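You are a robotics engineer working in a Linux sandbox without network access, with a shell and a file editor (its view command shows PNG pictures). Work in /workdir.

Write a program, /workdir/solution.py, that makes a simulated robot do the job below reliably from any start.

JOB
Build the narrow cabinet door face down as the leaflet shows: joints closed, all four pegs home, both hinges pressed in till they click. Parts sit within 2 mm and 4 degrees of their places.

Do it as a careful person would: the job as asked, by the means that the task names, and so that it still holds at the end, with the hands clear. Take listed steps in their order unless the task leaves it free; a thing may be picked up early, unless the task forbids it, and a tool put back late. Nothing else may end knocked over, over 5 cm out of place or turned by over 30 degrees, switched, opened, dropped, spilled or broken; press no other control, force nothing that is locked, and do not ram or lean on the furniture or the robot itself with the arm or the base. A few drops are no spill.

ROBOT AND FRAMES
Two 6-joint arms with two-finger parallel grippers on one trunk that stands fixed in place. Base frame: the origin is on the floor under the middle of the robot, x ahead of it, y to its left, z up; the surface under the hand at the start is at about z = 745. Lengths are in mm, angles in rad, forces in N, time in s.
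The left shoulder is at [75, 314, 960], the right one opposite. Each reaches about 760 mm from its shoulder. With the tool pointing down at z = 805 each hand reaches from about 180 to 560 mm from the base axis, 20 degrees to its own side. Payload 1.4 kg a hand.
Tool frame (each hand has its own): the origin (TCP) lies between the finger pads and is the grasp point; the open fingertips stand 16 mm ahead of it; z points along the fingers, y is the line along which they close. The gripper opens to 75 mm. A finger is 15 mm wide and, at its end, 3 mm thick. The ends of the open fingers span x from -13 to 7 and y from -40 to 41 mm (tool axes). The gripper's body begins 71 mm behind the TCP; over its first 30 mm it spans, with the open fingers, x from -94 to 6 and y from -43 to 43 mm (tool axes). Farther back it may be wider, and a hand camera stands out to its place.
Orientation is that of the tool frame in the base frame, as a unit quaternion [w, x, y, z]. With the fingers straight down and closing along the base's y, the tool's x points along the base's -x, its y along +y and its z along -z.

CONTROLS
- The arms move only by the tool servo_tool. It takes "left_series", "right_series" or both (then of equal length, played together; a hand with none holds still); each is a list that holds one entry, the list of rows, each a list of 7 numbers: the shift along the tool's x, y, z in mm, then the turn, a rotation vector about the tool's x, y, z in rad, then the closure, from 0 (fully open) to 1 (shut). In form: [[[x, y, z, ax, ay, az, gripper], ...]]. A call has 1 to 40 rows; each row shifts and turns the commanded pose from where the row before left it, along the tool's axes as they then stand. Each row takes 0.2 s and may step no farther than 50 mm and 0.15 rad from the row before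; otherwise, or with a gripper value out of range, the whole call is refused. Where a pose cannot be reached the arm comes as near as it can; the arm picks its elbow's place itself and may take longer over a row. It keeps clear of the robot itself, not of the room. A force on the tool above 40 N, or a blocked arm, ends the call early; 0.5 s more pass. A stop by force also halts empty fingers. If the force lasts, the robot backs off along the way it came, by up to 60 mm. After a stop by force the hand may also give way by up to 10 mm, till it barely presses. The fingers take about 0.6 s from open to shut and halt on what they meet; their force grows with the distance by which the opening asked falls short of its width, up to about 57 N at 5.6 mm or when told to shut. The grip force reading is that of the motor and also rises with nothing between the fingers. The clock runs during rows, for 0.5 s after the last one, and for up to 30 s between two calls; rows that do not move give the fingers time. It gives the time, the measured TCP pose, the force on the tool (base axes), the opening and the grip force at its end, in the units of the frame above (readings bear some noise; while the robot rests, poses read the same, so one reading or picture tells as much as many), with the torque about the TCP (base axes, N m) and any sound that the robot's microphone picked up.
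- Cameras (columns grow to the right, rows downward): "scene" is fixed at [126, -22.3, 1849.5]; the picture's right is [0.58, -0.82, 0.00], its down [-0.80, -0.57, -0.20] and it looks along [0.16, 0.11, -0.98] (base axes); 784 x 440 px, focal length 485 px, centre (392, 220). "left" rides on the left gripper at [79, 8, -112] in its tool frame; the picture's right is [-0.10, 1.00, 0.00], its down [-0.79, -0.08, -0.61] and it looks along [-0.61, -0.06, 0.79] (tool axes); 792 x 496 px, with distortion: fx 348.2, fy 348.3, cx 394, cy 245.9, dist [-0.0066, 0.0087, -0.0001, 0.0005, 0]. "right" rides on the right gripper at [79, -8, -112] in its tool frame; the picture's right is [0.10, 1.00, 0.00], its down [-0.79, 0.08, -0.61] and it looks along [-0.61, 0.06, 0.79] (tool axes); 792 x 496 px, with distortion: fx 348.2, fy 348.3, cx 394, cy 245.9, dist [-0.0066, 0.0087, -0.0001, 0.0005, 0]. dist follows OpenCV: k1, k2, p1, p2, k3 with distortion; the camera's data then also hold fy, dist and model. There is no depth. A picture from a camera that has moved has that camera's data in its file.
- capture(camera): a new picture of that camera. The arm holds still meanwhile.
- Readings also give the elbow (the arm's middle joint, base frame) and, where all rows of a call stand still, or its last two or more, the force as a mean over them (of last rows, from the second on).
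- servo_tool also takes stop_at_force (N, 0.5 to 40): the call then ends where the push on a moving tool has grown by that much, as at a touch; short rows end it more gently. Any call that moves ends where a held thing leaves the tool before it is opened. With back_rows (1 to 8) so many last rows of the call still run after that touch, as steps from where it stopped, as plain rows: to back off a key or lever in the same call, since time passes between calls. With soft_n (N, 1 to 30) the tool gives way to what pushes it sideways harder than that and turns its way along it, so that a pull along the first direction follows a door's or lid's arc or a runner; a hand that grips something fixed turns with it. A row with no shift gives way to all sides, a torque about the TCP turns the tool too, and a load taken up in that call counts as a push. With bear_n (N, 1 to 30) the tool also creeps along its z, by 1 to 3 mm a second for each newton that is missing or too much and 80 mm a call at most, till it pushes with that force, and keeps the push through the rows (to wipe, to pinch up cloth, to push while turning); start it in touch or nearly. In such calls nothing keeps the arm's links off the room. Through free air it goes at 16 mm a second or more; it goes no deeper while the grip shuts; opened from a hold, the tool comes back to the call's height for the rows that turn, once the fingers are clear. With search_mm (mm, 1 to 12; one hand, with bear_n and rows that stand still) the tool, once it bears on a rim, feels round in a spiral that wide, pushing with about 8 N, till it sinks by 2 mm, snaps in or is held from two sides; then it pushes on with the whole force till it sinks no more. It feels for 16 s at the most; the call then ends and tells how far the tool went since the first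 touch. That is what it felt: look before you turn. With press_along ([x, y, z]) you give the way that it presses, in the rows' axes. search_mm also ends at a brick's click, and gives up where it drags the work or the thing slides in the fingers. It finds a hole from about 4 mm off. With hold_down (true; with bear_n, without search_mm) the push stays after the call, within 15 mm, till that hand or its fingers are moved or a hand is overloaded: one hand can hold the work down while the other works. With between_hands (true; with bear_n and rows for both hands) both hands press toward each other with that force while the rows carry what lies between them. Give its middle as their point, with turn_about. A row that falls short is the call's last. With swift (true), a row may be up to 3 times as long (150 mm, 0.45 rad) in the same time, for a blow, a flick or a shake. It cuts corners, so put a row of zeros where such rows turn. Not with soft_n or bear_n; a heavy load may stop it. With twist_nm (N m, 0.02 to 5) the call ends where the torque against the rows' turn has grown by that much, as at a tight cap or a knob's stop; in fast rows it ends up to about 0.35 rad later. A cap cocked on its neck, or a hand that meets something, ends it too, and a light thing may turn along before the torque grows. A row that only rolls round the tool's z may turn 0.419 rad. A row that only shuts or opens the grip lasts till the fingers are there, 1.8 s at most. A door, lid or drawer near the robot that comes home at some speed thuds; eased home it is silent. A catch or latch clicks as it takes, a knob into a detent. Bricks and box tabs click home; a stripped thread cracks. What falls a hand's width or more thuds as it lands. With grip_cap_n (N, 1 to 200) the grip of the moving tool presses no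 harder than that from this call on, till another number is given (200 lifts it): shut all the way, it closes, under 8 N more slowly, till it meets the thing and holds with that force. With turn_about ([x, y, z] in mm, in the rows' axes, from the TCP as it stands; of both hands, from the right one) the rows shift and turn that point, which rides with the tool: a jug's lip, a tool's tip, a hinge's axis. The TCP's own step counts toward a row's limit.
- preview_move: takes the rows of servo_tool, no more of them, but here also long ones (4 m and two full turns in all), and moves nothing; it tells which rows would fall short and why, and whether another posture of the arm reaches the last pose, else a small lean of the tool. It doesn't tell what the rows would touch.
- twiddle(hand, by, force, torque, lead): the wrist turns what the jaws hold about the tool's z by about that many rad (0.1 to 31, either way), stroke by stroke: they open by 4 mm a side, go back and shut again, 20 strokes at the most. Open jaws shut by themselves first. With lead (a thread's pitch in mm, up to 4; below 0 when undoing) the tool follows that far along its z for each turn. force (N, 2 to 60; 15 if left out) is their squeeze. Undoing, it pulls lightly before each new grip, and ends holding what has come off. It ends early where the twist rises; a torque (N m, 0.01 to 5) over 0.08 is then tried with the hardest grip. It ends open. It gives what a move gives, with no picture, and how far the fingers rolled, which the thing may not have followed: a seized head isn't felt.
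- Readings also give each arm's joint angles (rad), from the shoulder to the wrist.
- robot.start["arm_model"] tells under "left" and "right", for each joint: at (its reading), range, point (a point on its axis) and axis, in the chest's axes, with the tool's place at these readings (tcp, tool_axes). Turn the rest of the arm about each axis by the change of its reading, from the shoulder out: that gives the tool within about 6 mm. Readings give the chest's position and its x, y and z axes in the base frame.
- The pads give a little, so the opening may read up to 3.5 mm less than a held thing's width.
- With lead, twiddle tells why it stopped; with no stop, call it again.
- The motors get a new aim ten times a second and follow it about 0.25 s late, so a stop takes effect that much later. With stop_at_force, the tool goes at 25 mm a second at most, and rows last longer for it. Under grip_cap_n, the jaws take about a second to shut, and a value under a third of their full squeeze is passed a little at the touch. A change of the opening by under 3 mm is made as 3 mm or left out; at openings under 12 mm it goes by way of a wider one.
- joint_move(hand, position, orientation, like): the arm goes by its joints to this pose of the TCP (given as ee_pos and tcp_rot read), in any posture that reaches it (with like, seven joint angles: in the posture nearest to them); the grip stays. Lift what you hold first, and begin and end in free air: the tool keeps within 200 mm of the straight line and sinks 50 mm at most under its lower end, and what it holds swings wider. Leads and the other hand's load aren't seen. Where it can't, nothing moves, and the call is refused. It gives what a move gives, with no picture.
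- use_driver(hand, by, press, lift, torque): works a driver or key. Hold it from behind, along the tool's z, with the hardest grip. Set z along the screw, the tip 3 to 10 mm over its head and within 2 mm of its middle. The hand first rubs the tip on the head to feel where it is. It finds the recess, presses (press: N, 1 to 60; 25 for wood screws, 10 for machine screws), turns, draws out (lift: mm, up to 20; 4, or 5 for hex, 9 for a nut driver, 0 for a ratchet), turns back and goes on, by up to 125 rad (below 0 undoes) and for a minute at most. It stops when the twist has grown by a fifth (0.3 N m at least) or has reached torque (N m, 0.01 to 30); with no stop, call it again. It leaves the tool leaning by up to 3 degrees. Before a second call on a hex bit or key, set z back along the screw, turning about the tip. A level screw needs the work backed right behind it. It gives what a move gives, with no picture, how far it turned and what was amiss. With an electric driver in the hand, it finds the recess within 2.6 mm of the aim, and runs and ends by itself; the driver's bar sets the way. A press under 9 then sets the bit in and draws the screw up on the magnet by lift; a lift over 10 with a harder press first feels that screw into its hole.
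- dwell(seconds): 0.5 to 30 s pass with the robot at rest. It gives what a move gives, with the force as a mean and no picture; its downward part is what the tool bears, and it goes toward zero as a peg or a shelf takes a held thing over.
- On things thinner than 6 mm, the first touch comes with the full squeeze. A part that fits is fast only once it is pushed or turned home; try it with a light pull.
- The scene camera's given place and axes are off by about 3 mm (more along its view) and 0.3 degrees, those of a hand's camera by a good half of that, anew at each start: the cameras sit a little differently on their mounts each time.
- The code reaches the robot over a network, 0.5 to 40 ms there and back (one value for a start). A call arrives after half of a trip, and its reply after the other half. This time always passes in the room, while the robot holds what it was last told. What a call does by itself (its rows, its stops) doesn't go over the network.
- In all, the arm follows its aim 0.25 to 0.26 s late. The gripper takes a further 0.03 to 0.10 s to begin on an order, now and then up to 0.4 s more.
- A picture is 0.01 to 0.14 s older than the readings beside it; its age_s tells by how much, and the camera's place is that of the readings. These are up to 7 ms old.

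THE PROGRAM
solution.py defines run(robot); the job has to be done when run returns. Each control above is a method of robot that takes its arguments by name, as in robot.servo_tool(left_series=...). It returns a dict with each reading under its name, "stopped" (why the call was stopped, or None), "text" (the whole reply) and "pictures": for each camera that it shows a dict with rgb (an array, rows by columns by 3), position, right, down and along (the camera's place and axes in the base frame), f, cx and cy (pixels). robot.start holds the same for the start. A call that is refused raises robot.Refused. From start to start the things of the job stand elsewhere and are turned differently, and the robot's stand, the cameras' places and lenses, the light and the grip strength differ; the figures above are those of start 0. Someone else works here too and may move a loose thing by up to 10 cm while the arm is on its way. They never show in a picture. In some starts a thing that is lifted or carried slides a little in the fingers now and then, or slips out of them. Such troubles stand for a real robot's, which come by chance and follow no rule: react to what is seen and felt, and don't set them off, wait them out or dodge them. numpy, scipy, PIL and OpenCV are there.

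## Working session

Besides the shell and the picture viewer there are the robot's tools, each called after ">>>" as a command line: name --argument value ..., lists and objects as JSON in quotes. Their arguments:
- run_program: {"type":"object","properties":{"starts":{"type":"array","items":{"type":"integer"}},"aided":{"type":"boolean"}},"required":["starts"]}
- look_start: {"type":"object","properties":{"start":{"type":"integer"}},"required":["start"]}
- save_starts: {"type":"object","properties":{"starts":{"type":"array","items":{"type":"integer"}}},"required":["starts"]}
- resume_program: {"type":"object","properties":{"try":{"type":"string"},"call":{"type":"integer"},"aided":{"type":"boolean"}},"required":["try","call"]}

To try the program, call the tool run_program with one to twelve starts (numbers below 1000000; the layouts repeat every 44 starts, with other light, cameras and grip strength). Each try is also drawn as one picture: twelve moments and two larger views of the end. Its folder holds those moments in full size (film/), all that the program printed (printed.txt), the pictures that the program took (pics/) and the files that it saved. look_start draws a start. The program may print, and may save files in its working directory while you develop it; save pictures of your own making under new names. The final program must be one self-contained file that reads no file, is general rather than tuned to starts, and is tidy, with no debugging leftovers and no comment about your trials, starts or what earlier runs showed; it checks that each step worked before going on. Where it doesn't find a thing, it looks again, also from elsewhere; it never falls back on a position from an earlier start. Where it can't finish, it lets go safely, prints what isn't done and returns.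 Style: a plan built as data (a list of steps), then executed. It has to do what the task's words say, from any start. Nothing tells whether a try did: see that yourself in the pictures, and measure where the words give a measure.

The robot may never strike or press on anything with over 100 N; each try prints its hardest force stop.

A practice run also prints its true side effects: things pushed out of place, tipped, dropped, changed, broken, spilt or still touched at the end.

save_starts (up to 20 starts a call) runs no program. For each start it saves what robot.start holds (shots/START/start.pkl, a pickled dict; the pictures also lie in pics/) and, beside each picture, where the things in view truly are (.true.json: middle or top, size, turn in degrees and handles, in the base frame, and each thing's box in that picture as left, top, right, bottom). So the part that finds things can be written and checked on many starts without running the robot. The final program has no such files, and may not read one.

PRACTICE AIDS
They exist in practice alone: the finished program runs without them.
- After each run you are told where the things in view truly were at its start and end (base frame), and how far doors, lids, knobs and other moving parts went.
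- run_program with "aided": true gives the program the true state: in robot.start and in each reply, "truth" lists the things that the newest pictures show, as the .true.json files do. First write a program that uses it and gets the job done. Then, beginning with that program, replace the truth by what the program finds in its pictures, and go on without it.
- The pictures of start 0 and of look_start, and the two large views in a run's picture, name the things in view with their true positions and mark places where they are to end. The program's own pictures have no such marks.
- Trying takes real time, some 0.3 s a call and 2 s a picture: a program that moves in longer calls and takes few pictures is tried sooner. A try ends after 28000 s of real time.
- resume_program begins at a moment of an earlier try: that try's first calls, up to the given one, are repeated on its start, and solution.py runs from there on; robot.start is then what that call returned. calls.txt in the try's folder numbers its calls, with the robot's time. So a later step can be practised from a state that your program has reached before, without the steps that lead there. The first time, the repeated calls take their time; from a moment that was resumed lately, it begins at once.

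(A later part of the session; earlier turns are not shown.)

```bash
cd /workdir; cat src/p3_vision.py src/p4_chart.py
```

```text
from p2_shapes import *
# ---------------------------------------------------------------- pictures


def camera_pose(picture):
    U, _, V = np.linalg.svd(np.c_[picture['right'], picture['down'], picture['along']])
    return pose(U @ V, picture['position'])


class View:
    """A hand camera's picture, with the places of the camera and of the hand that hides a part of it."""

    def __init__(self, picture, opening):
        self.focal = np.array([picture['f'], picture.get('fy', picture['f'])])
        self.centre = np.array([picture['cx'], picture['cy']])
        self.distortion = np.array(picture.get('dist', np.zeros(5)), float)
        self.colour = cv2.GaussianBlur(picture['rgb'].astype(np.float32), (0, 0), 0.8)
        self.grey = self.colour @ np.float32([0.3, 0.3, 0.4])
        self.tint = self.colour @ np.float32([1, 0, -1]) - self.grey * (self.colour.mean((0, 1)) @ np.float32([0.5, 0, -0.5]) / self.grey.mean())
        self.slopes = slopes(self.grey, 1.5)
        self.hand = hand_body(opening).solids[:3]
        self.camera = self.tool = np.eye(4)

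    @property
    def eye(self):
        return self.camera[:3, 3]

    def project(self, points):
        C = apply(inv(self.camera), points)
        x, y = C[..., 0] / np.maximum(C[..., 2], 1), C[..., 1] / np.maximum(C[..., 2], 1)
        k1, k2, p1, p2, k3 = self.distortion
        r = np.minimum(x * x + y * y, 2.5)
        g = 1 + r * (k1 + r * (k2 + r * k3))
        bent = [x * g + 2 * p1 * x * y + p2 * (r + 2 * x * x), y * g + p1 * (r + 2 * y * y) + 2 * p2 * x * y]
        return np.stack(bent, -1) * self.focal + self.centre

    def rays(self, pixels):
        K = np.array([[self.focal[0], 0, self.centre[0]], [0, self.focal[1], self.centre[1]], [0, 0, 1]])
        flat = cv2.undistortPoints(np.array(pixels, float).reshape(-1, 1, 2), K, self.distortion)[:, 0]
        return unit(np.c_[flat, np.ones(len(flat))] @ self.camera[:3, :3].T)

    def shows(self, points, others=(), grow=1.5):
        """Which points lie in the picture, behind neither the hand nor the other (place, solids)."""
        pixels = self.project(points)
        ok = ((pixels > 4) & (pixels < np.array(self.grey.shape[::-1]) - 5)).all(1)
        ok &= (points - self.eye) @ self.camera[:3, 2] > 15
        for T, solids in [(self.tool, self.hand), *others]:
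            local = inv(T)
            for s in solids:
                ok[ok] = ~s.hides(apply(local, self.eye), apply(local, points[ok]), grow - (solids is self.hand))
        return ok

    def sample(self, pixels, image=None):
        pixels = np.float32(pixels)
        return cv2.remap(self.grey if image is None else image, pixels[..., 0], pixels[..., 1], cv2.INTER_LINEAR,
                         borderMode=cv2.BORDER_REPLICATE)


def slopes(grey, blur, soft=3.0):
    """The gradient of a picture, with strong edges cut down to length one."""
    grey = cv2.GaussianBlur(grey, (0, 0), blur)
    G = np.stack([cv2.Sobel(grey, cv2.CV_32F, 1, 0), cv2.Sobel(grey, cv2.CV_32F, 0, 1)], -1) / 8
    return G / (np.linalg.norm(G, axis=2, keepdims=True) + soft)


def contour(view, shape, T, others=()):
    """The shape's edge points in view: indices, pixels, normals, whether these point to the light, and their share of all."""
    index, light = shape.seen_from(apply(inv(T), view.eye))
    points = apply(T, shape.edge[index])
    ok = view.shows(points, others)
    index, light, points = index[ok], light[ok], points[ok]
    pixels = view.project(points)
    along = view.project(points + 0.2 * shape.tangent[index] @ T[:3, :3].T) - pixels
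    normals = unit(along[:, ::-1] * (1, -1))
    side = ((view.project(points + 0.2 * light @ T[:3, :3].T) - pixels) * normals).sum(1)
    signed = (abs(side) > 1e-4) & (shape.bright | (shape.kind[index] == Shape.HOLE))
    return index, pixels, normals * np.where(side < 0, -1, 1)[:, None], signed, ok.sum() / max(1, len(ok))


def nearest_edges(view, pixels, normals, signed, reach):
    """For each point, how far along its normal the picture has an edge, and how clear that is."""
    steps = np.arange(-reach - 1.5, reach + 1.6, 0.5)
    line = pixels[:, None] + steps[None, :, None] * normals[:, None]
    profile, tint = view.sample(line), view.sample(line, view.tint)
    scale = np.sqrt((profile[:, 4:] + profile[:, :-4]) / 200 + 0.15)
    rise, change = (profile[:, 4:] - profile[:, :-4]) / scale, (tint[:, 4:] - tint[:, :-4]) / scale
    rise, steps = np.where(signed[:, None], np.maximum(rise, -0.25 * rise), np.hypot(rise, change)), steps[2:-2]
    middle = rise[:, 1:-1]
    peaks = (middle >= rise[:, :-2]) & (middle > rise[:, 2:])
    merit = np.where(peaks, middle / (middle + 25) * np.exp(-0.5 * (steps[1:-1] / (0.8 * reach)) ** 2), 0)
    k, rows = merit.argmax(1) + 1, np.arange(len(pixels))
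    a, b, c = rise[rows, k - 1], rise[rows, k], rise[rows, k + 1]
    offset = steps[k] + 0.25 * np.clip((a - c) / np.minimum(a - 2 * b + c, -1e-6), -2, 2)
    return offset, np.where(merit.max(1) > 0, np.clip((b - 4) / 16, 0, 1), 0)


def balance(normals):
    """Weights that give each direction of edge about the same say."""
    weights = 1 / (((normals @ normals.T) ** 16).sum(1) + 0.06 * len(normals))
    return weights / weights.sum()


class Fit:
    """A shape's place in a picture; info and pull are the curvature and the slope of the edges' evidence there.

    The score is the share of its edge points that the picture bears out; trust also asks for edges of all
    directions and for most of the shape to be in view.
    """

    def __init__(self, T, score=0.0, merit=0.0, count=0, shown=0.0, info=np.zeros((6, 6)), pull=np.zeros(6)):
        self.T, self.score, self.count, self.shown, self.info, self.pull = T, score, count, shown, info, pull
        self.trust = merit * (0.4 + 0.6 * shown)


def refine(view, shape, T, prior, spread, others=(), reaches=(7, 5, 3, 2, 2)):
    """Draws the shape from T onto the picture's edges, held to prior by the covariance spread."""
    held = np.zeros((7, 7))
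    held[:6, :6], held[6, 6] = np.linalg.inv(spread), 16.0
    bloom = 0.0
    for reach in reaches:
        index, pixels, normals, signed, shown = contour(view, shape, T, others)
        if len(index) < 12:
            return Fit(T)
        offset, strength = nearest_edges(view, pixels, normals, signed, reach)
        found = pixels + offset[:, None] * normals
        for _ in range(3):
            points = apply(T, shape.edge[index])
            pixels = view.project(points)
            moves = np.stack([((view.project(points + 0.1 * axis) - pixels) * normals).sum(1) * 10 for axis in np.eye(3)], 1)
            J = np.c_[moves, np.cross(points - T[:3, 3], moves), -1.0 * signed]
            miss = ((found - pixels) * normals).sum(1) + bloom * signed
            weight = 0.4 * strength / (1 + (miss / (0.22 * reach)) ** 2) ** 2
            H = J.T @ (J * weight[:, None])
            step = np.linalg.solve(H + held, J.T @ (weight * miss) - held @ np.r_[gap(prior, T), bloom])
            T, bloom = nudge(T, step), bloom + step[6]
    agreed = strength * np.exp(-0.5 * (miss - J @ step) ** 2 / (0.65 + 0.1 * (moves ** 2).sum(1)))
    info = H[:6, :6] - np.outer(H[:6, 6], H[6, :6]) / (H[6, 6] + held[6, 6])
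    return Fit(T, agreed.mean(), agreed @ balance(normals), len(index), shown, info, held[:6, :6] @ gap(prior, T))


def slide(view, shape, T, reach, others=(), keep=2, share=0.0):
    """The best matches, as (merit, place), of the shape shifted across the picture by up to reach pixels."""
    index, pixels, normals, signed, shown = contour(view, shape, T, others)
    if len(index) < 12 or shown < share:
        return []
    some = np.unique(np.linspace(0, len(index) - 1, 140).astype(int))
    u, v = np.round(pixels[some]).astype(int).T[:, :, None, None]
    shifts = np.arange(-reach, reach + 1, 2)
    height, width = view.grey.shape
    G = view.slopes[np.clip(v + shifts[:, None], 0, height - 1), np.clip(u + shifts, 0, width - 1)]
    n = np.float32(normals[some])[:, None, None]
    match = G[..., 0] * n[..., 0] + G[..., 1] * n[..., 1]
    merit = np.tensordot(balance(normals[some]), np.where(signed[some, None, None], np.maximum(match, 0), match) ** 2, 1)
    rows, columns = np.nonzero(merit >= cv2.dilate(merit, np.ones((5, 5))))
    middle = apply(T, shape.edge[index].mean(0))
    pixel, matches = view.project(middle), []
    for k in np.argsort(-merit[rows, columns])[:keep]:
        a, b = view.rays([pixel, pixel + (shifts[columns[k]], shifts[rows[k]])])
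        matches.append((merit[rows[k], columns[k]], pose(T[:3, :3], T[:3, 3] + (b - a) * np.linalg.norm(middle - view.eye))))
    return matches


def locate(view, shape, guesses, spread, reach, others=(), keep=3):
    """The best fit of the shape near any of the guessed places."""
    matches = [(merit, T, guess) for guess in guesses for merit, T in slide(view, shape, guess, reach, others, min(keep, 3))]
    fits = [refine(view, shape, T, guess, spread, others) for _, T, guess in sorted(matches, key=lambda m: -m[0])[:keep]]
    return max(fits, key=lambda fit: fit.score, default=Fit(guesses[0]))


def sight_mount(start, hand):
    """The camera in the tool frame, corrected by where it sees its own fingers."""
    opening = start[hand + '_opening']
    view = View(start['pictures'][hand], opening)
    view.camera, view.hand = inv(forward(hand, read_joints(start, hand))) @ camera_pose(start['pictures'][hand]), []
    fingers = Outline([(FINGER_OUTLINE + (0, opening / 2, 0)) * (1, s, 1) for s in (1, -1)])
    spread = variances(2.5, 2.5, 2.5, 0.003, 0.003, 0.003)
    fit = locate(view, fingers, [at(-0.55 * d, 0, 0.83 * d) for d in range(-6, 7, 2)], spread, 16, (), 7)
    fit = refine(view, fingers, fit.T, np.eye(4), spread, (), (3, 2))
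    return inv(fit.T) @ view.camera if fit.score > 0.5 else view.camera


def variances(*sigmas):
    return np.diag(np.square(np.array(sigmas, float)))
from p3_vision import *
# ---------------------------------------------------------------- where the arms and the things truly are

OFFSETS, WANDER, PLAY, FLEX, SAG, BASE, FLANGE = (slice(6 * k, 6 * k + 6) for k in range(7))
ARM_SIGMA = np.r_[0.02, 0.04, 0.04, 0.05, 0.04, 0.04,
                  0.0007, 0.001, 0.001, 0.0015, 0.0015, 0.0015,
                  [0.003] * 6,
                  0.04, 0.01, 0.02, 0.015, 0.03, 0.03,
                  0.01, 0.02, 0.02, 0.02, 0.01, 0.005,
                  5, 5, 7, 0.015, 0.015, 0.003,
                  2.5, 2.5, 2.5, 0.015, 0.015, 0.02]
AT_EASE = np.zeros((2, 6))
FIT_NOISE = variances(0.12, 0.12, 0.2, 0.002, 0.002, 0.001)


class Chart:
    """A Kalman filter over the errors of both arms and the places of the things that their cameras see."""

    def __init__(self, start):
        self.mount = {hand: sight_mount(start, hand) for hand in SIDE}
        self.errors = {hand: np.zeros(len(ARM_SIGMA)) for hand in SIDE}
        for errors in self.errors.values():
            errors[PLAY], errors[FLEX] = (-0.003, -0.001, -0.001, -0.001, -0.002, -0.001), (-0.14, -0.026, -0.06, -0.04, -0.11, -0.04)
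        self.slots = {hand: np.arange(len(ARM_SIGMA)) + k * len(ARM_SIGMA) for k, hand in enumerate(SIDE)}
        self.P = np.diag(np.tile(ARM_SIGMA, 2) ** 2)
        self.things = []

    def ends(self, hand):
        """The corrections at the arm's foot and at its tool."""
        x, shoulder = self.errors[hand], at(60, 300 * SIDE[hand], 960)
        return nudge(shoulder, x[BASE]) @ inv(shoulder), nudge(np.eye(4), x[FLANGE])

    def frames(self, hand, q, effort=AT_EASE):
        """The true tool and joints, and the joints' loads, at the readings q; effort is each joint's last way and its strain."""
        x, load = self.errors[hand], loads(hand, q)
        true = q + x[OFFSETS] + x[WANDER] + x[PLAY] * effort[0] + x[FLEX] * effort[1] + x[SAG] * load
        foot, flange = self.ends(hand)
        return foot @ forward(hand, true) @ flange, true, load

    def tool(self, hand, q, effort=AT_EASE):
        return self.frames(hand, q, effort)[0]

    def rough_joints(self, hand, T):
        """The readings, but for the sag, at which the tool truly is at T, which may be a stack of poses."""
        foot, flange = self.ends(hand)
        return inverse(hand, inv(foot) @ T @ inv(flange)) - self.errors[hand][OFFSETS] - self.errors[hand][WANDER]

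    def joints(self, hand, T):
        """The joint readings at which the tool truly is at T, or None."""
        q = rough = self.rough_joints(hand, T)
        if np.isnan(q).any():
            return None
        for _ in range(2):
            q = rough - self.errors[hand][SAG] * loads(hand, q)
        return q

    def sensitivity(self, hand, q, effort, point):
        """How a point that rides with the camera moves with each error of the arm."""
        tool, true, load = self.frames(hand, q, effort)
        J = jacobian(hand, true, (point - tool[:3, 3]) @ forward(hand, true)[:3, :3])

        def rigid(origin, R):
            return np.hstack([np.vstack([R, np.zeros((3, 3))]), levers([origin] * 3, R.T, point)])

        return np.hstack([J, J, J * effort[0], J * effort[1], J * load, rigid(links(hand, q)[0], np.eye(3)),
                          rigid(tool, tool[:3, :3])])

    def travelled(self, hand, distance):
        """The part of the error that belongs to a posture fades as the arm leaves it."""
        kept, index = np.exp(-distance / 0.8 - min(0.12, 20 * distance)), self.slots[hand][WANDER]
        self.errors[hand][WANDER] *= kept
        self.P[index] *= kept
        self.P[:, index] *= kept
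        self.P[index, index] += (1 - kept ** 2) * ARM_SIGMA[WANDER] ** 2

    def doubt(self, hand):
        index = self.slots[hand][WANDER]
        self.P[index, index] += (2 * ARM_SIGMA[WANDER]) ** 2

    def put(self, thing, T, spread):
        """Forgets what was known of the thing's place."""
        if thing not in self.things:
            self.things.append(thing)
            self.slots[thing] = len(self.P) + np.arange(6)
            self.P = np.pad(self.P, (0, 6))
        index = self.slots[thing]
        thing.T = T
        self.P[index] = self.P[:, index] = 0
        self.P[np.ix_(index, index)] = spread

    def tie(self, thing, other, spread, offset=np.eye(4)):
        """Puts the thing at an offset from the other one, as uncertain as that and by spread more."""
        self.put(thing, other.T @ offset, spread)
        copy = np.eye(len(self.P))
        copy[np.ix_(self.slots[thing], self.slots[other])] = carried(other.T, thing.T)
        self.P = copy @ self.P @ copy.T

    def loosen(self, thing, spread):
        self.P[np.ix_(self.slots[thing], self.slots[thing])] += spread

    def jolt(self, things, spread):
        """Allows for the things having moved as one, about the first of them."""
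        G = np.zeros((len(self.P), 6))
        for thing in things:
            G[self.slots[thing]] = carried(things[0].T, thing.T)
        self.P += G @ spread @ G.T

    def relation(self, view, thing):
        J = np.zeros((6, len(self.P)))
        J[:, self.slots[view.arm]] = -self.sensitivity(view.arm, view.q, view.effort, thing.T[:3, 3])
        J[:, self.slots[thing]] = np.eye(6)
        return J

    def spread(self, view, thing):
        """The covariance of the thing's place as seen from this view's camera."""
        J = self.relation(view, thing)
        return J @ self.P @ J.T + FIT_NOISE

    def aim(self, view):
        view.tool = self.tool(view.arm, view.q, view.effort)
        view.camera = view.tool @ self.mount[view.arm]

    def surprise(self, view, thing, fit):
        """How many standard deviations the fit lies from what was expected."""
        S = self.spread(view, thing)
        shift = S @ np.linalg.solve(fit.info @ S + np.eye(6), fit.info @ gap(thing.T, fit.T) + fit.pull)
        return np.sqrt(shift @ np.linalg.solve(S, shift))

    def update(self, view, thing, fit):
        seen, done = inv(view.camera) @ fit.T, np.zeros(len(self.P))
        for _ in range(3):
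            J = self.relation(view, thing)
            gain = self.P @ J.T @ np.linalg.inv(fit.info @ (J @ self.P @ J.T + FIT_NOISE) + np.eye(6))
            step = gain @ (fit.info @ (gap(thing.T, view.camera @ seen) + J @ done) + fit.pull) - done
            done += step
            for hand in SIDE:
                self.errors[hand] += step[self.slots[hand]]
            for other in self.things:
                other.T = nudge(other.T, step[self.slots[other]])
            self.aim(view)
        self.P -= gain @ fit.info @ J @ self.P
        self.P = (self.P + self.P.T) / 2
```

```bash
cd /workdir; cat src/p6_shop.py
```

```text
from p5_arm import *
# ---------------------------------------------------------------- the things on the bench, and looking at them

FLAT = variances(15, 15, 0.1, 0.001, 0.001, 0.15)
LOOSE = variances(15, 15, 4, 0.08, 0.08, 0.15)
STIRRED = variances(2, 2, 0, 0, 0, 0.015)
NUDGED = variances(5, 5, 0, 0, 0, 0.04)
ROCKED = variances(0, 0, 0.7, 0.015, 0.015, 0.02)
CREEP = variances(0.1, 0.05, 0.1, 0.001, 0.003, 0.001)
SLIP = variances(4, 0.3, 4, 0.01, 0.15, 0.01)
OVER_THE_SHOULDER = np.array([-0.45, 0.0, 1.0])
SEARCH = [(x, y, (-0.3, 0.4 * lean, 1)) for lean in (0, 1, -1) for x, y in
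          ((-200, 300), (-40, 350), (90, 330), (-200, 100), (-60, 150), (-200, -100), (-60, -120), (-200, -300), (-50, -300))]
AROUND = [OVER_THE_SHOULDER, (-0.3, 0.5, 1), (-0.3, -0.5, 1), (0.1, 0, 1), (-0.8, 0, 1)]
SIGHT_LINE = unit(np.array([-0.36, 0.0, 0.93]))


class Thing:
    """A part: its shape, the ways it can rest, the ways it can be gripped, and what is known of it.

    It is joined once it has entered its joint, and has a seat, which it follows from then on, once it is fast there.
    """

    def __init__(self, name, shape, least, weight=0.0, rests=(), turns=1, grips=()):
        self.name, self.shape, self.least, self.weight = name, shape, least, weight
        self.rests, self.turns, self.grips = rests, turns, grips
        self.place, self.seat, self.known, self.missed, self.joined = np.eye(4), None, False, True, False
        self.groove, self.slack, self.snags = 0.0, None, []

    @property
    def T(self):
        return self.seat.T if self.seat else self.place

    @T.setter
    def T(self, T):
        self.place = T

    def rest_like(self, T):
        return min((rest for rest, _ in self.rests), key=lambda rest: abs(rest[2, 2] - T[2, 2]))

    def apart(self, A, B):
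        """The farthest that a corner moves from the place A to the place B, unless the thing looks the same after it."""
        corners = self.shape.corners * ((0, 0, 1) if self.shape is PEG else 1)
        twins = [B, B @ at(yaw=np.pi)] if self.shape in (RAIL, PANEL) else [B]
        return min(np.linalg.norm(apply(A, corners) - apply(T, corners), axis=1).max() for T in twins)


class Place:
    """A pose in a thing's frame, which follows whatever is learnt of that thing."""

    def __init__(self, base, offset):
        self.base, self.offset = base, offset

    @property
    def T(self):
        return self.base.T @ self.offset

    def moved(self, x=0.0, y=0.0, z=0.0):
        return Place(self.base, at(x, y, z) @ self.offset)


class Shop:
    """Both arms and all things: finds the things and moves the arms between them."""

    def __init__(self, robot, things):
        self.robot, self.things = robot, things
        self.chart = Chart(robot.start)
        self.arms = [Arm(robot, hand, self.chart) for hand in ('right', 'left')]
        self.bench = Thing('bench', BENCH, 0.3)
        self.bench.T = at(440, 50, BOARD_Z)
        self.parked = set()

    # ---- room to move

    def resting(self, *but):
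        held = [arm.load for arm in self.arms]
        return [thing for thing in self.things if thing.known and thing not in held and thing not in but]

    def obstacles(self, *but):
        fixed = [(self.bench.T, body) for body in (BENCH, LEAFLET, TABLE, BESIDE_BOARD)] + [(np.eye(4), SHELF)]
        return fixed + [(thing.T, thing.shape) for thing in self.resting(*but)]

    def clutter(self, *but):
        """The obstacles that stand up from the board and the table."""
        return [(T, FITTINGS if body is BENCH else body) for T, body in self.obstacles(*but) if body is not TABLE]

    @staticmethod
    def room(body, T, obstacles, enough=30.0):
        for place, other in obstacles:
            enough = clearance(body, T, other, place, enough) if enough > 0 else enough
        return enough

    def headroom(self, arm, q, obstacles, enough):
        tool = self.chart.tool(arm.hand, q)
        room = self.room(hand_body(arm.opening), tool, obstacles, enough)
        return self.room(arm.load.shape, tool @ arm.hold, obstacles, room) if arm.load else room

    def sweep(self, arm, start, end):
        """Joint positions from start to end, with the tool's height changing evenly."""
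        A, B = self.chart.tool(arm.hand, start), self.chart.tool(arm.hand, end)
        count = int(max(np.linalg.norm(B[:3, 3] - A[:3, 3]) / 22, abs(end - start).max() / 0.08)) + 1
        path = []
        for t in np.arange(1, count + 1) / count:
            q = start + (end - start) * t
            T = self.chart.tool(arm.hand, q)
            level = arm.joints(raised(T, A[2, 3] + t * (B[2, 3] - A[2, 3]) - T[2, 3]), 0.01)
            path.append(q if level is None or abs(level - q).max() > 0.5 else level)
        return path

    def waypoints(self, arm, goal):
        """Joint positions over and behind both ends of a move and in between, with the ends first."""
        A, B = arm.tool, self.chart.tool(arm.hand, goal)
        middle = self.chart.tool(arm.hand, (arm.q + goal) / 2)
        tools = [at(x=-back, z=up) @ T for T in (A, B) for back in (0, 50, 110) for up in (0, 25, 60, 110, 170) if back or up]
        tools += [raised(T, max(A[2, 3], B[2, 3]) - T[2, 3]) for T in (A, B)]
        tools += [pose(middle[:3, :3], (x, middle[1, 3], BOARD_Z + z)) for x in (290, 350, 420) for z in (50, 80, 130, 200)]
        return [arm.q, goal] + [q for q in (arm.joints(T, 0.03) for T in tools) if q is not None]

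    def route_costs(self, arm, nodes):
        """Short ways are cheap; an empty hand keeps high over whatever may have been moved, a full one keeps low."""
        tips = np.array([apply(self.chart.tool(arm.hand, q), FINGERTIP) for q in nodes])
        across = np.linalg.norm(tips[:, None, :2] - tips[:, :2], axis=2) + 60 * abs(np.array(nodes)[:, None] - nodes).max(2)
        height = tips[:, 2] - BOARD_Z
        dislike = np.maximum(height - 60, 0) / 40 if arm.load else np.maximum(95 - height, 0) / 12
        return 25 + abs(height[:, None] - height) + across * (1 + np.maximum(dislike[:, None], dislike))

    def travel(self, arm, goal):
        for other in self.arms:
            if other is not arm:
                self.park(other)
        self.parked.discard(arm.hand)
        self.cross(arm, goal)

    def cross(self, arm, goal, margin=14.0):
        """Moves the arm to the joints goal by the lowest way that keeps clear of everything."""
        obstacles = self.obstacles() + [(other.tool, hand_body(75)) for other in self.arms if other is not arm]
        ends = [(forward(arm.hand, q)[:3, 3], self.headroom(arm, q, obstacles, margin)) for q in (arm.q, goal)]

        def clear(q):
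            here = forward(arm.hand, q)[:3, 3]
            needed = min([margin] + [room - 1.5 + 0.2 * np.linalg.norm(here - end) for end, room in ends])
            return self.headroom(arm, q, obstacles, margin) >= needed - 1e-6

        nodes = self.waypoints(arm, goal)
        costs, legs = self.route_costs(arm, nodes), {}
        for k in range(2, len(nodes)):
            if not clear(nodes[k]):
                costs[k] = costs[:, k] = np.inf
        while True:
            length, before = dijkstra(costs, indices=0, return_predecessors=True)
            if np.isinf(length[1]):
                raise OutOfReach('no clear way for the %s arm' % arm.hand)
            way = [1]
            while way[0]:
                way.insert(0, before[way[0]])
            for a, b in zip(way, way[1:]):
                if (a, b) not in legs:
                    legs[a, b] = self.sweep(arm, nodes[a], nodes[b])
                    if not all(clear(q) for q in legs[a, b]):
                        costs[a, b] = np.inf
                        break
            else:
                return arm.follow([q for a, b in zip(way, way[1:]) for q in legs[a, b] + [nodes[b]]])

    def park(self, arm):
        if arm.hand not in self.parked:
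            self.cross(arm, inverse(arm.hand, pose(DOWN, (255, 335 * SIDE[arm.hand], 1000))))
            arm.resync()
            self.parked.add(arm.hand)

    # ---- looking

    def picture(self, arm):
        view = View(self.robot.capture(camera=arm.hand)['pictures'][arm.hand], arm.opening)
        view.arm, view.q, view.effort, view.seen = arm.hand, arm.q, arm.effort, {}
        view.load = [(arm.load, arm.hold)] if arm.load else []
        self.chart.aim(view)
        return view

    def screens(self, view, thing):
        """What may hide the thing in this view."""
        screens = [(other.T, other.shape.solids) for other in self.resting(thing) if self.in_the_way(view, other, thing)]
        screens += [(view.tool @ T, load.shape.solids) for load, T in view.load if load is not thing]
        screens += [(np.eye(4), SHELF.solids)]
        fixed = LEAFLET.solids + FITTINGS.solids * (thing is not self.bench)
        return screens + [(self.bench.T, fixed)] * self.bench.known

    @staticmethod
    def in_the_way(view, other, thing):
        if not thing.known:
            return True
        (a, ra), (b, rb) = [(apply(t.T, t.shape.middle) - view.eye, t.shape.radius) for t in (other, thing)]
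        return np.linalg.norm(unit(a) - unit(b)) < 1.5 * (ra / np.linalg.norm(a) + rb / np.linalg.norm(b)) + 0.05

    @staticmethod
    def match(view, thing, spread, screens, distance):
        """The thing's best fit within the spread around where it is expected."""
        blur = 350 * np.sqrt(np.trace(spread[:3, :3])) / distance
        if blur < 2.5 or thing.shape is BENCH:
            return refine(view, thing.shape, thing.T, thing.T, spread, screens)
        turn = 1.5 * np.sqrt(spread[5, 5])
        guesses = [nudge(thing.T, np.r_[np.zeros(5), a]) for a in ((0, -turn, turn) if turn * thing.shape.radius > 3 else (0,))]
        fit = locate(view, thing.shape, guesses, spread, int(min(3 * blur + 4, 100)), screens, 3)
        return refine(view, thing.shape, fit.T, thing.T, spread, screens, (3, 2))

    def measure(self, view, thing, wanted=True):
        """Fits a thing near where it is expected and, if it is there, learns from it."""
        spread = self.chart.spread(view, thing)
        screens = self.screens(view, thing)
        index, _, _, _, shown = contour(view, thing.shape, thing.T, screens)
        if len(index) < 25 or not wanted and len(index) < 60 and shown < 0.5:
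            return False
        distance = np.linalg.norm(apply(thing.T, thing.shape.edge[index]) - view.eye, axis=1).mean()
        fit = self.match(view, thing, spread, screens, distance)
        if fit.score < thing.least + 0.1 and thing is not self.bench and (wanted or shown > 0.4):
            moved = NUDGED + 6 * ROCKED * (thing.shape is HINGE)
            wider = self.match(view, thing, spread + moved, screens, distance)
            if wider.score > max(thing.least + 0.1, fit.score + 0.15):
                fit = wider
                self.chart.loosen(thing, moved)
        if fit.score >= thing.least + 0.1 and self.chart.surprise(view, thing, fit) > 5:
            self.chart.doubt(view.arm)
            self.chart.loosen(thing, STIRRED * (thing is not self.bench))
        if fit.score < thing.least or fit.count < 25 or self.chart.surprise(view, thing, fit) > 7:
            thing.missed |= shown > 0.4 and distance < 400
            return False
        self.chart.update(view, thing, fit)
        view.seen[thing], thing.missed = fit, False
        if thing.shape is RAIL and not thing.joined:
            self.read_groove(view, thing, screens)
        return True

    @staticmethod
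    def read_groove(view, rail, screens):
        """A rail's grooved edge has a dark band; turns the rail about if the band is on the other side."""
        side = np.sign(apply(inv(rail.T), view.eye)[1])
        points = apply(rail.T, [[(x, 26 * side, z) for x in range(-20, 21, 2)] for z in (16, 9.5, 3)])
        shown, pixels = view.shows(points.reshape(-1, 3), screens, 3).reshape(3, -1).all(0), view.project(points)
        height = np.linalg.norm(pixels[0, 10] - pixels[2, 10])
        if shown.sum() >= 8 and height >= 9 and side * unit(view.eye - points[1, 10]) @ rail.T[:3, 1] > 0.2:
            upper, middle, lower = np.log(np.median(view.sample(pixels)[:, shown], 1) + 1)
            rail.groove += side * min(height, 18) / 12 * np.clip((middle - (upper + lower) / 2 + 0.1) / 0.1, -1, 1)
            if rail.groove < 0:
                rail.T, rail.groove = rail.T @ at(yaw=np.pi), -rail.groove

    def measure_load(self, view, arm):
        """Fits the load in the hand, where it was or where it has slid to."""
        load, T = arm.load, view.tool @ arm.hold
        turn, screens = np.kron(np.eye(2), view.tool[:3, :3]), self.screens(view, load)
        if load.shape is PEG:
            screens += [(thing.T, thing.shape.blots) for thing in self.resting() + [self.bench] if thing.shape is not PEG]
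        spread = turn @ (load.slack + CREEP) @ turn.T
        fit = refine(view, load.shape, T, T, spread, screens, (4, 3, 2))
        wide = turn @ (load.slack + SLIP) @ turn.T
        for good, angles in ((0.75, (0, -0.12, 0.12, -0.25, 0.25)), (0.35, (-0.4, 0.4, -0.55, 0.55, -0.7, 0.7))):
            if fit.score < good:
                guesses = [view.tool @ pose(ry(a)) @ arm.hold for a in angles]
                slid = refine(view, load.shape, locate(view, load.shape, guesses, wide, 24, screens, 4).T, T, wide, screens, (3, 2))
                if slid.score > max(fit.score + 0.1, 0.45) and slid.count > 0.7 * fit.count:
                    fit, spread = slid, wide
        if fit.score > 0.3:
            arm.hold, load.T, view.seen[load] = inv(view.tool) @ fit.T, fit.T, fit
            load.slack = turn.T @ np.linalg.inv(np.linalg.inv(spread) + 0.3 * fit.info) @ turn
            view.load = [(load, arm.hold)]

    def look(self, arm, *wanted):
        """Takes a picture and measures the wanted things, and the larger things as landmarks."""
        view = self.picture(arm)
        if arm.load:
            self.measure_load(view, arm)
        marks = [thing for thing in self.resting(*wanted) if thing.shape is not PEG]
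        marks.sort(key=lambda thing: -thing.shape.radius)
        for thing in marks[:1] + [self.bench] + marks[1:] + list(wanted):
            if thing.known and not thing.seat:
                self.measure(view, thing, thing in wanted)
        if arm.load:
            arm.load.T = view.tool @ arm.hold
        return view

    def watch(self, arm, thing):
        """Looks at a thing that has just been moved; returns whether it is where it should be."""
        thing.missed = thing not in self.look(arm, thing).seen
        return not thing.missed

    def vantages(self, arms, point, distance, toward=UP, unlike=()):
        """Free tool poses, best first, from which a hand camera sees point from about the direction toward."""
        options = []
        for arm in arms:
            azimuth = np.arctan2(point[1] - 300 * SIDE[arm.hand], point[0] - 60)
            for yaw, pitch, lean in itertools.product(range(-100, 101, 20), range(-45, 46, 15), (-30, -15, 0, 15, 30)):
                R = rz(azimuth + yaw * DEG) @ ry(pitch * DEG) @ rx(lean * DEG) @ DOWN
                back = -R @ SIGHT_LINE
                cost = np.linalg.norm(back - toward) + abs(yaw) / 500 + abs(lean) / 200 + 0.15 * (arm.hand in self.parked)
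                cost += sum(max(0, 0.6 - np.linalg.norm(R - view.tool[:3, :3]) / 2) for view in unlike)
                options.append((cost, arm, pose(R, point + back * distance - R @ self.chart.mount[arm.hand][:3, 3])))
        obstacles = self.obstacles()
        for _, arm, T in sorted(options, key=lambda option: option[0]):
            eye = apply(T, self.chart.mount[arm.hand][:3, 3])
            if T[0, 3] < 200 or SHELF.solids[0].hides(eye, point[None], 5)[0]:
                continue
            q = arm.joints(T)
            if q is not None and self.headroom(arm, q, obstacles, 25) >= 25:
                yield arm, q

    def look_at(self, point, distance, *wanted, arms=None, **where):
        for arm, q in itertools.islice(self.vantages(arms or self.arms, point, distance, **where), 6):
            with contextlib.suppress(OutOfReach):
                self.travel(arm, q)
                return self.look(arm, *wanted)
        raise OutOfReach('no place to look from')

    # ---- finding

    def seeds(self, view, thing):
        """Places on and around the board at which the picture has edges that no known thing accounts for."""
        xs, ys = np.arange(-335, 190, 2.5), np.arange(-440, 490, 2.5)
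        X, Y = np.meshgrid(xs, ys, indexing='ij')
        points = apply(self.bench.T, np.stack([X, Y, 0 * X + 10], -1).reshape(-1, 3))
        pixels = view.project(points).reshape(*X.shape, 2)
        busy = view.sample(pixels, np.linalg.norm(view.slopes, axis=2)) > 0.55
        busy &= (np.linalg.norm(points - view.eye, axis=1) < 480).reshape(X.shape)
        rim = apply(self.bench.T, BOARD.corners[BOARD.corners[:, 2] == 0])
        known = np.zeros(view.grey.shape, np.uint8)
        for a, b in itertools.combinations(rim, 2):
            if np.linalg.norm(a - b) < 900:
                line = np.linspace(a, b, 60)
                cv2.polylines(known, [np.int32(view.project(line[(line - view.eye) @ view.camera[:3, 2] > 30]))], False, 1, 13)
        busy &= view.sample(pixels, known) == 0
        busy[busy] = view.shows(points[busy.ravel()], self.screens(view, thing), 5.0)
        mass = cv2.boxFilter(np.float32(busy), -1, (13, 13), normalize=False)
        seeds = []
        while mass.max() > 10 and len(seeds) < 40:
            i, j = np.unravel_index(mass.argmax(), mass.shape)
            seeds.append(apply(self.bench.T, (xs[i], ys[j], 0)))
            mass[np.hypot(X - xs[i], Y - ys[j]) < 36] = 0
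        return seeds

    def on_board(self, thing, T, margin):
        """Whether the thing, or the middle part of a long one, is over the board."""
        corners = thing.shape.middle + (thing.shape.corners - thing.shape.middle) * (0.6 if thing.shape.radius > 90 else 1)
        xy = apply(inv(self.bench.T) @ T, corners)[:, :2]
        return (xy > BOARD.corners.min(0)[:2] + margin).all() and (xy < BOARD.corners.max(0)[:2] - margin).all()

    def settle_on(self, view, thing, fit, screens):
        """The fit and its spread, taken as resting on the board wherever the picture allows that."""
        rest = thing.rest_like(fit.T)
        level = at(*fit.T[:2, 3], BOARD_Z, yaw_of(fit.T)) @ rest
        spread = FLAT + ROCKED * (tilt_of(rest) > 0)
        if self.on_board(thing, level, 0) and np.linalg.norm(gap(level, fit.T)[3:]) < 0.12:
            flat = refine(view, thing.shape, level, level, spread + variances(0, 0, 0.6, 0.004, 0.004, 0), screens, (5, 3, 2))
            if flat.score > fit.score - 0.06:
                return at(*flat.T[:2, 3], BOARD_Z, yaw_of(flat.T)) @ rest, spread
        return fit.T, LOOSE

    def candidates(self, view, thing, seeds):
        """Fits of the thing in this view, turned every way around each seed; a long thing has one end at the seed."""
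        screens, shape, matches = self.screens(view, thing), thing.shape, []
        anchor = shape.middle + (0, (shape.high[1] - 12) * (shape.radius > 90), 0)
        for seed in seeds:
            reach = int(30 * 350 / np.linalg.norm(seed - view.eye))
            near = [(T, solids) for T, solids in screens if self.covers(view, T, solids, seed, shape.radius + anchor[1] + 40)]
            found = []
            for rest, yaws in thing.rests:
                for yaw in yaws:
                    T = at(yaw=yaw) @ rest
                    T[:2, 3] += seed[:2] - apply(T, anchor)[:2]
                    found += slide(view, shape, raised(T, BOARD_Z), reach, near, 1, 0.5)
            matches += sorted(found, key=lambda match: -match[0])[:3]
        fits, solid = [], [(T, body) for T, body in self.obstacles(thing) if body is not BESIDE_BOARD]
        for _, T in sorted(matches, key=lambda match: -match[0])[:14]:
            leans = (0, 0.22, -0.22) if shape is PLAIN_STILE and not self.on_board(thing, T, 5) else (0,)
            for turn, lean in itertools.product(np.arange(thing.turns) * np.pi, leans):
                guess = T @ pose(rz(turn) @ ry(lean))
                prior = raised(guess, thing.rest_like(T)[2, 3] + BOARD_Z - guess[2, 3])
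                fit = refine(view, shape, guess, prior, LOOSE, screens, (9, 6, 4, 3, 2, 2))
                if fit.shown > 0.5 and self.room(shape, fit.T, solid, 1) > -5:
                    fits.append(fit)
        return sorted(fits, key=lambda fit: -fit.trust)

    @staticmethod
    def covers(view, T, solids, point, radius):
        return any(s.hides(apply(inv(T), view.eye), apply(inv(T), [point]), radius)[0] for s in solids)

    def spot(self, views, thing, near=None):
        """Searches the views for a thing whose place is not known, everywhere or only near a point."""
        found, searches = [], []
        thing.known = thing.joined = False
        for view in views:
            self.chart.aim(view)
            seeds = self.seeds(view, thing)
            searches.append(([s for s in seeds if near is None or np.linalg.norm(s - near) < thing.shape.radius + 130], view))
        for seeds, view in sorted(searches, key=lambda search: -len(search[0])):
            found += [(fit.trust, view, fit) for fit in self.candidates(view, thing, seeds)[:1]]
            if found and found[-1][0] > thing.least + 0.28:
                break
        trust, view, fit = max(found, key=lambda f: f[0], default=(0, None, None))
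        if trust >= thing.least + 0.07:
            self.chart.put(thing, *self.settle_on(view, thing, fit, self.screens(view, thing)))
            thing.known, thing.groove = True, 0.0
            thing.known = self.measure(view, thing)
        thing.missed = True
        return thing.known

    def inspect(self, thing, distance=230, toward=OVER_THE_SHOULDER, unlike=()):
        return self.look_at(apply(thing.T, thing.shape.middle), distance + 0.5 * thing.shape.radius, thing, toward=unit(toward), unlike=unlike)

    def confirm(self, thing):
        """Looks closely where the thing is thought to be, until two views agree on its place there or nearby."""
        views, doubts = [], 0
        for toward in AROUND[:3] * thing.joined:
            self.chart.loosen(thing, STIRRED)
            views.append(self.inspect(thing, 250, np.array(toward), views))
            if thing in views[-1].seen:
                return True
        for toward in AROUND:
            expected, thing.known = thing.T, True
            self.chart.loosen(thing, NUDGED)
            views.append(self.inspect(thing, 250, np.array(toward), views))
            before, now = ([0] + [view.seen[thing].trust - thing.least if thing in view.seen else 0 for view in views])[-2:]
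            note('confirm', thing.name, before, now)
            if now > 0.25 or min(before, now) > 0.1 or self.spot(
                    views[-1:], thing, apply(expected, thing.shape.middle)) and thing.apart(expected, thing.T) < 20:
                thing.missed = False
                return True
            doubts += not thing.known
            note('unconfirmed', thing.name, thing.known, thing.apart(expected, thing.T))
            if doubts > 2:
                break
        thing.known = False
        return False

    def find(self, thing):
        """Looks for a thing where it last was, then all over the bench."""
        note('find', thing.name, thing.known)
        if thing.known and self.confirm(thing):
            return True
        for x, y, toward in SEARCH:
            with contextlib.suppress(OutOfReach):
                view = self.look_at(apply(self.bench.T, (x, y, 10)), 290, toward=unit(np.array(toward)))
                if self.spot([view], thing) and self.confirm(thing):
                    return True
        thing.missed = False
        return False
```

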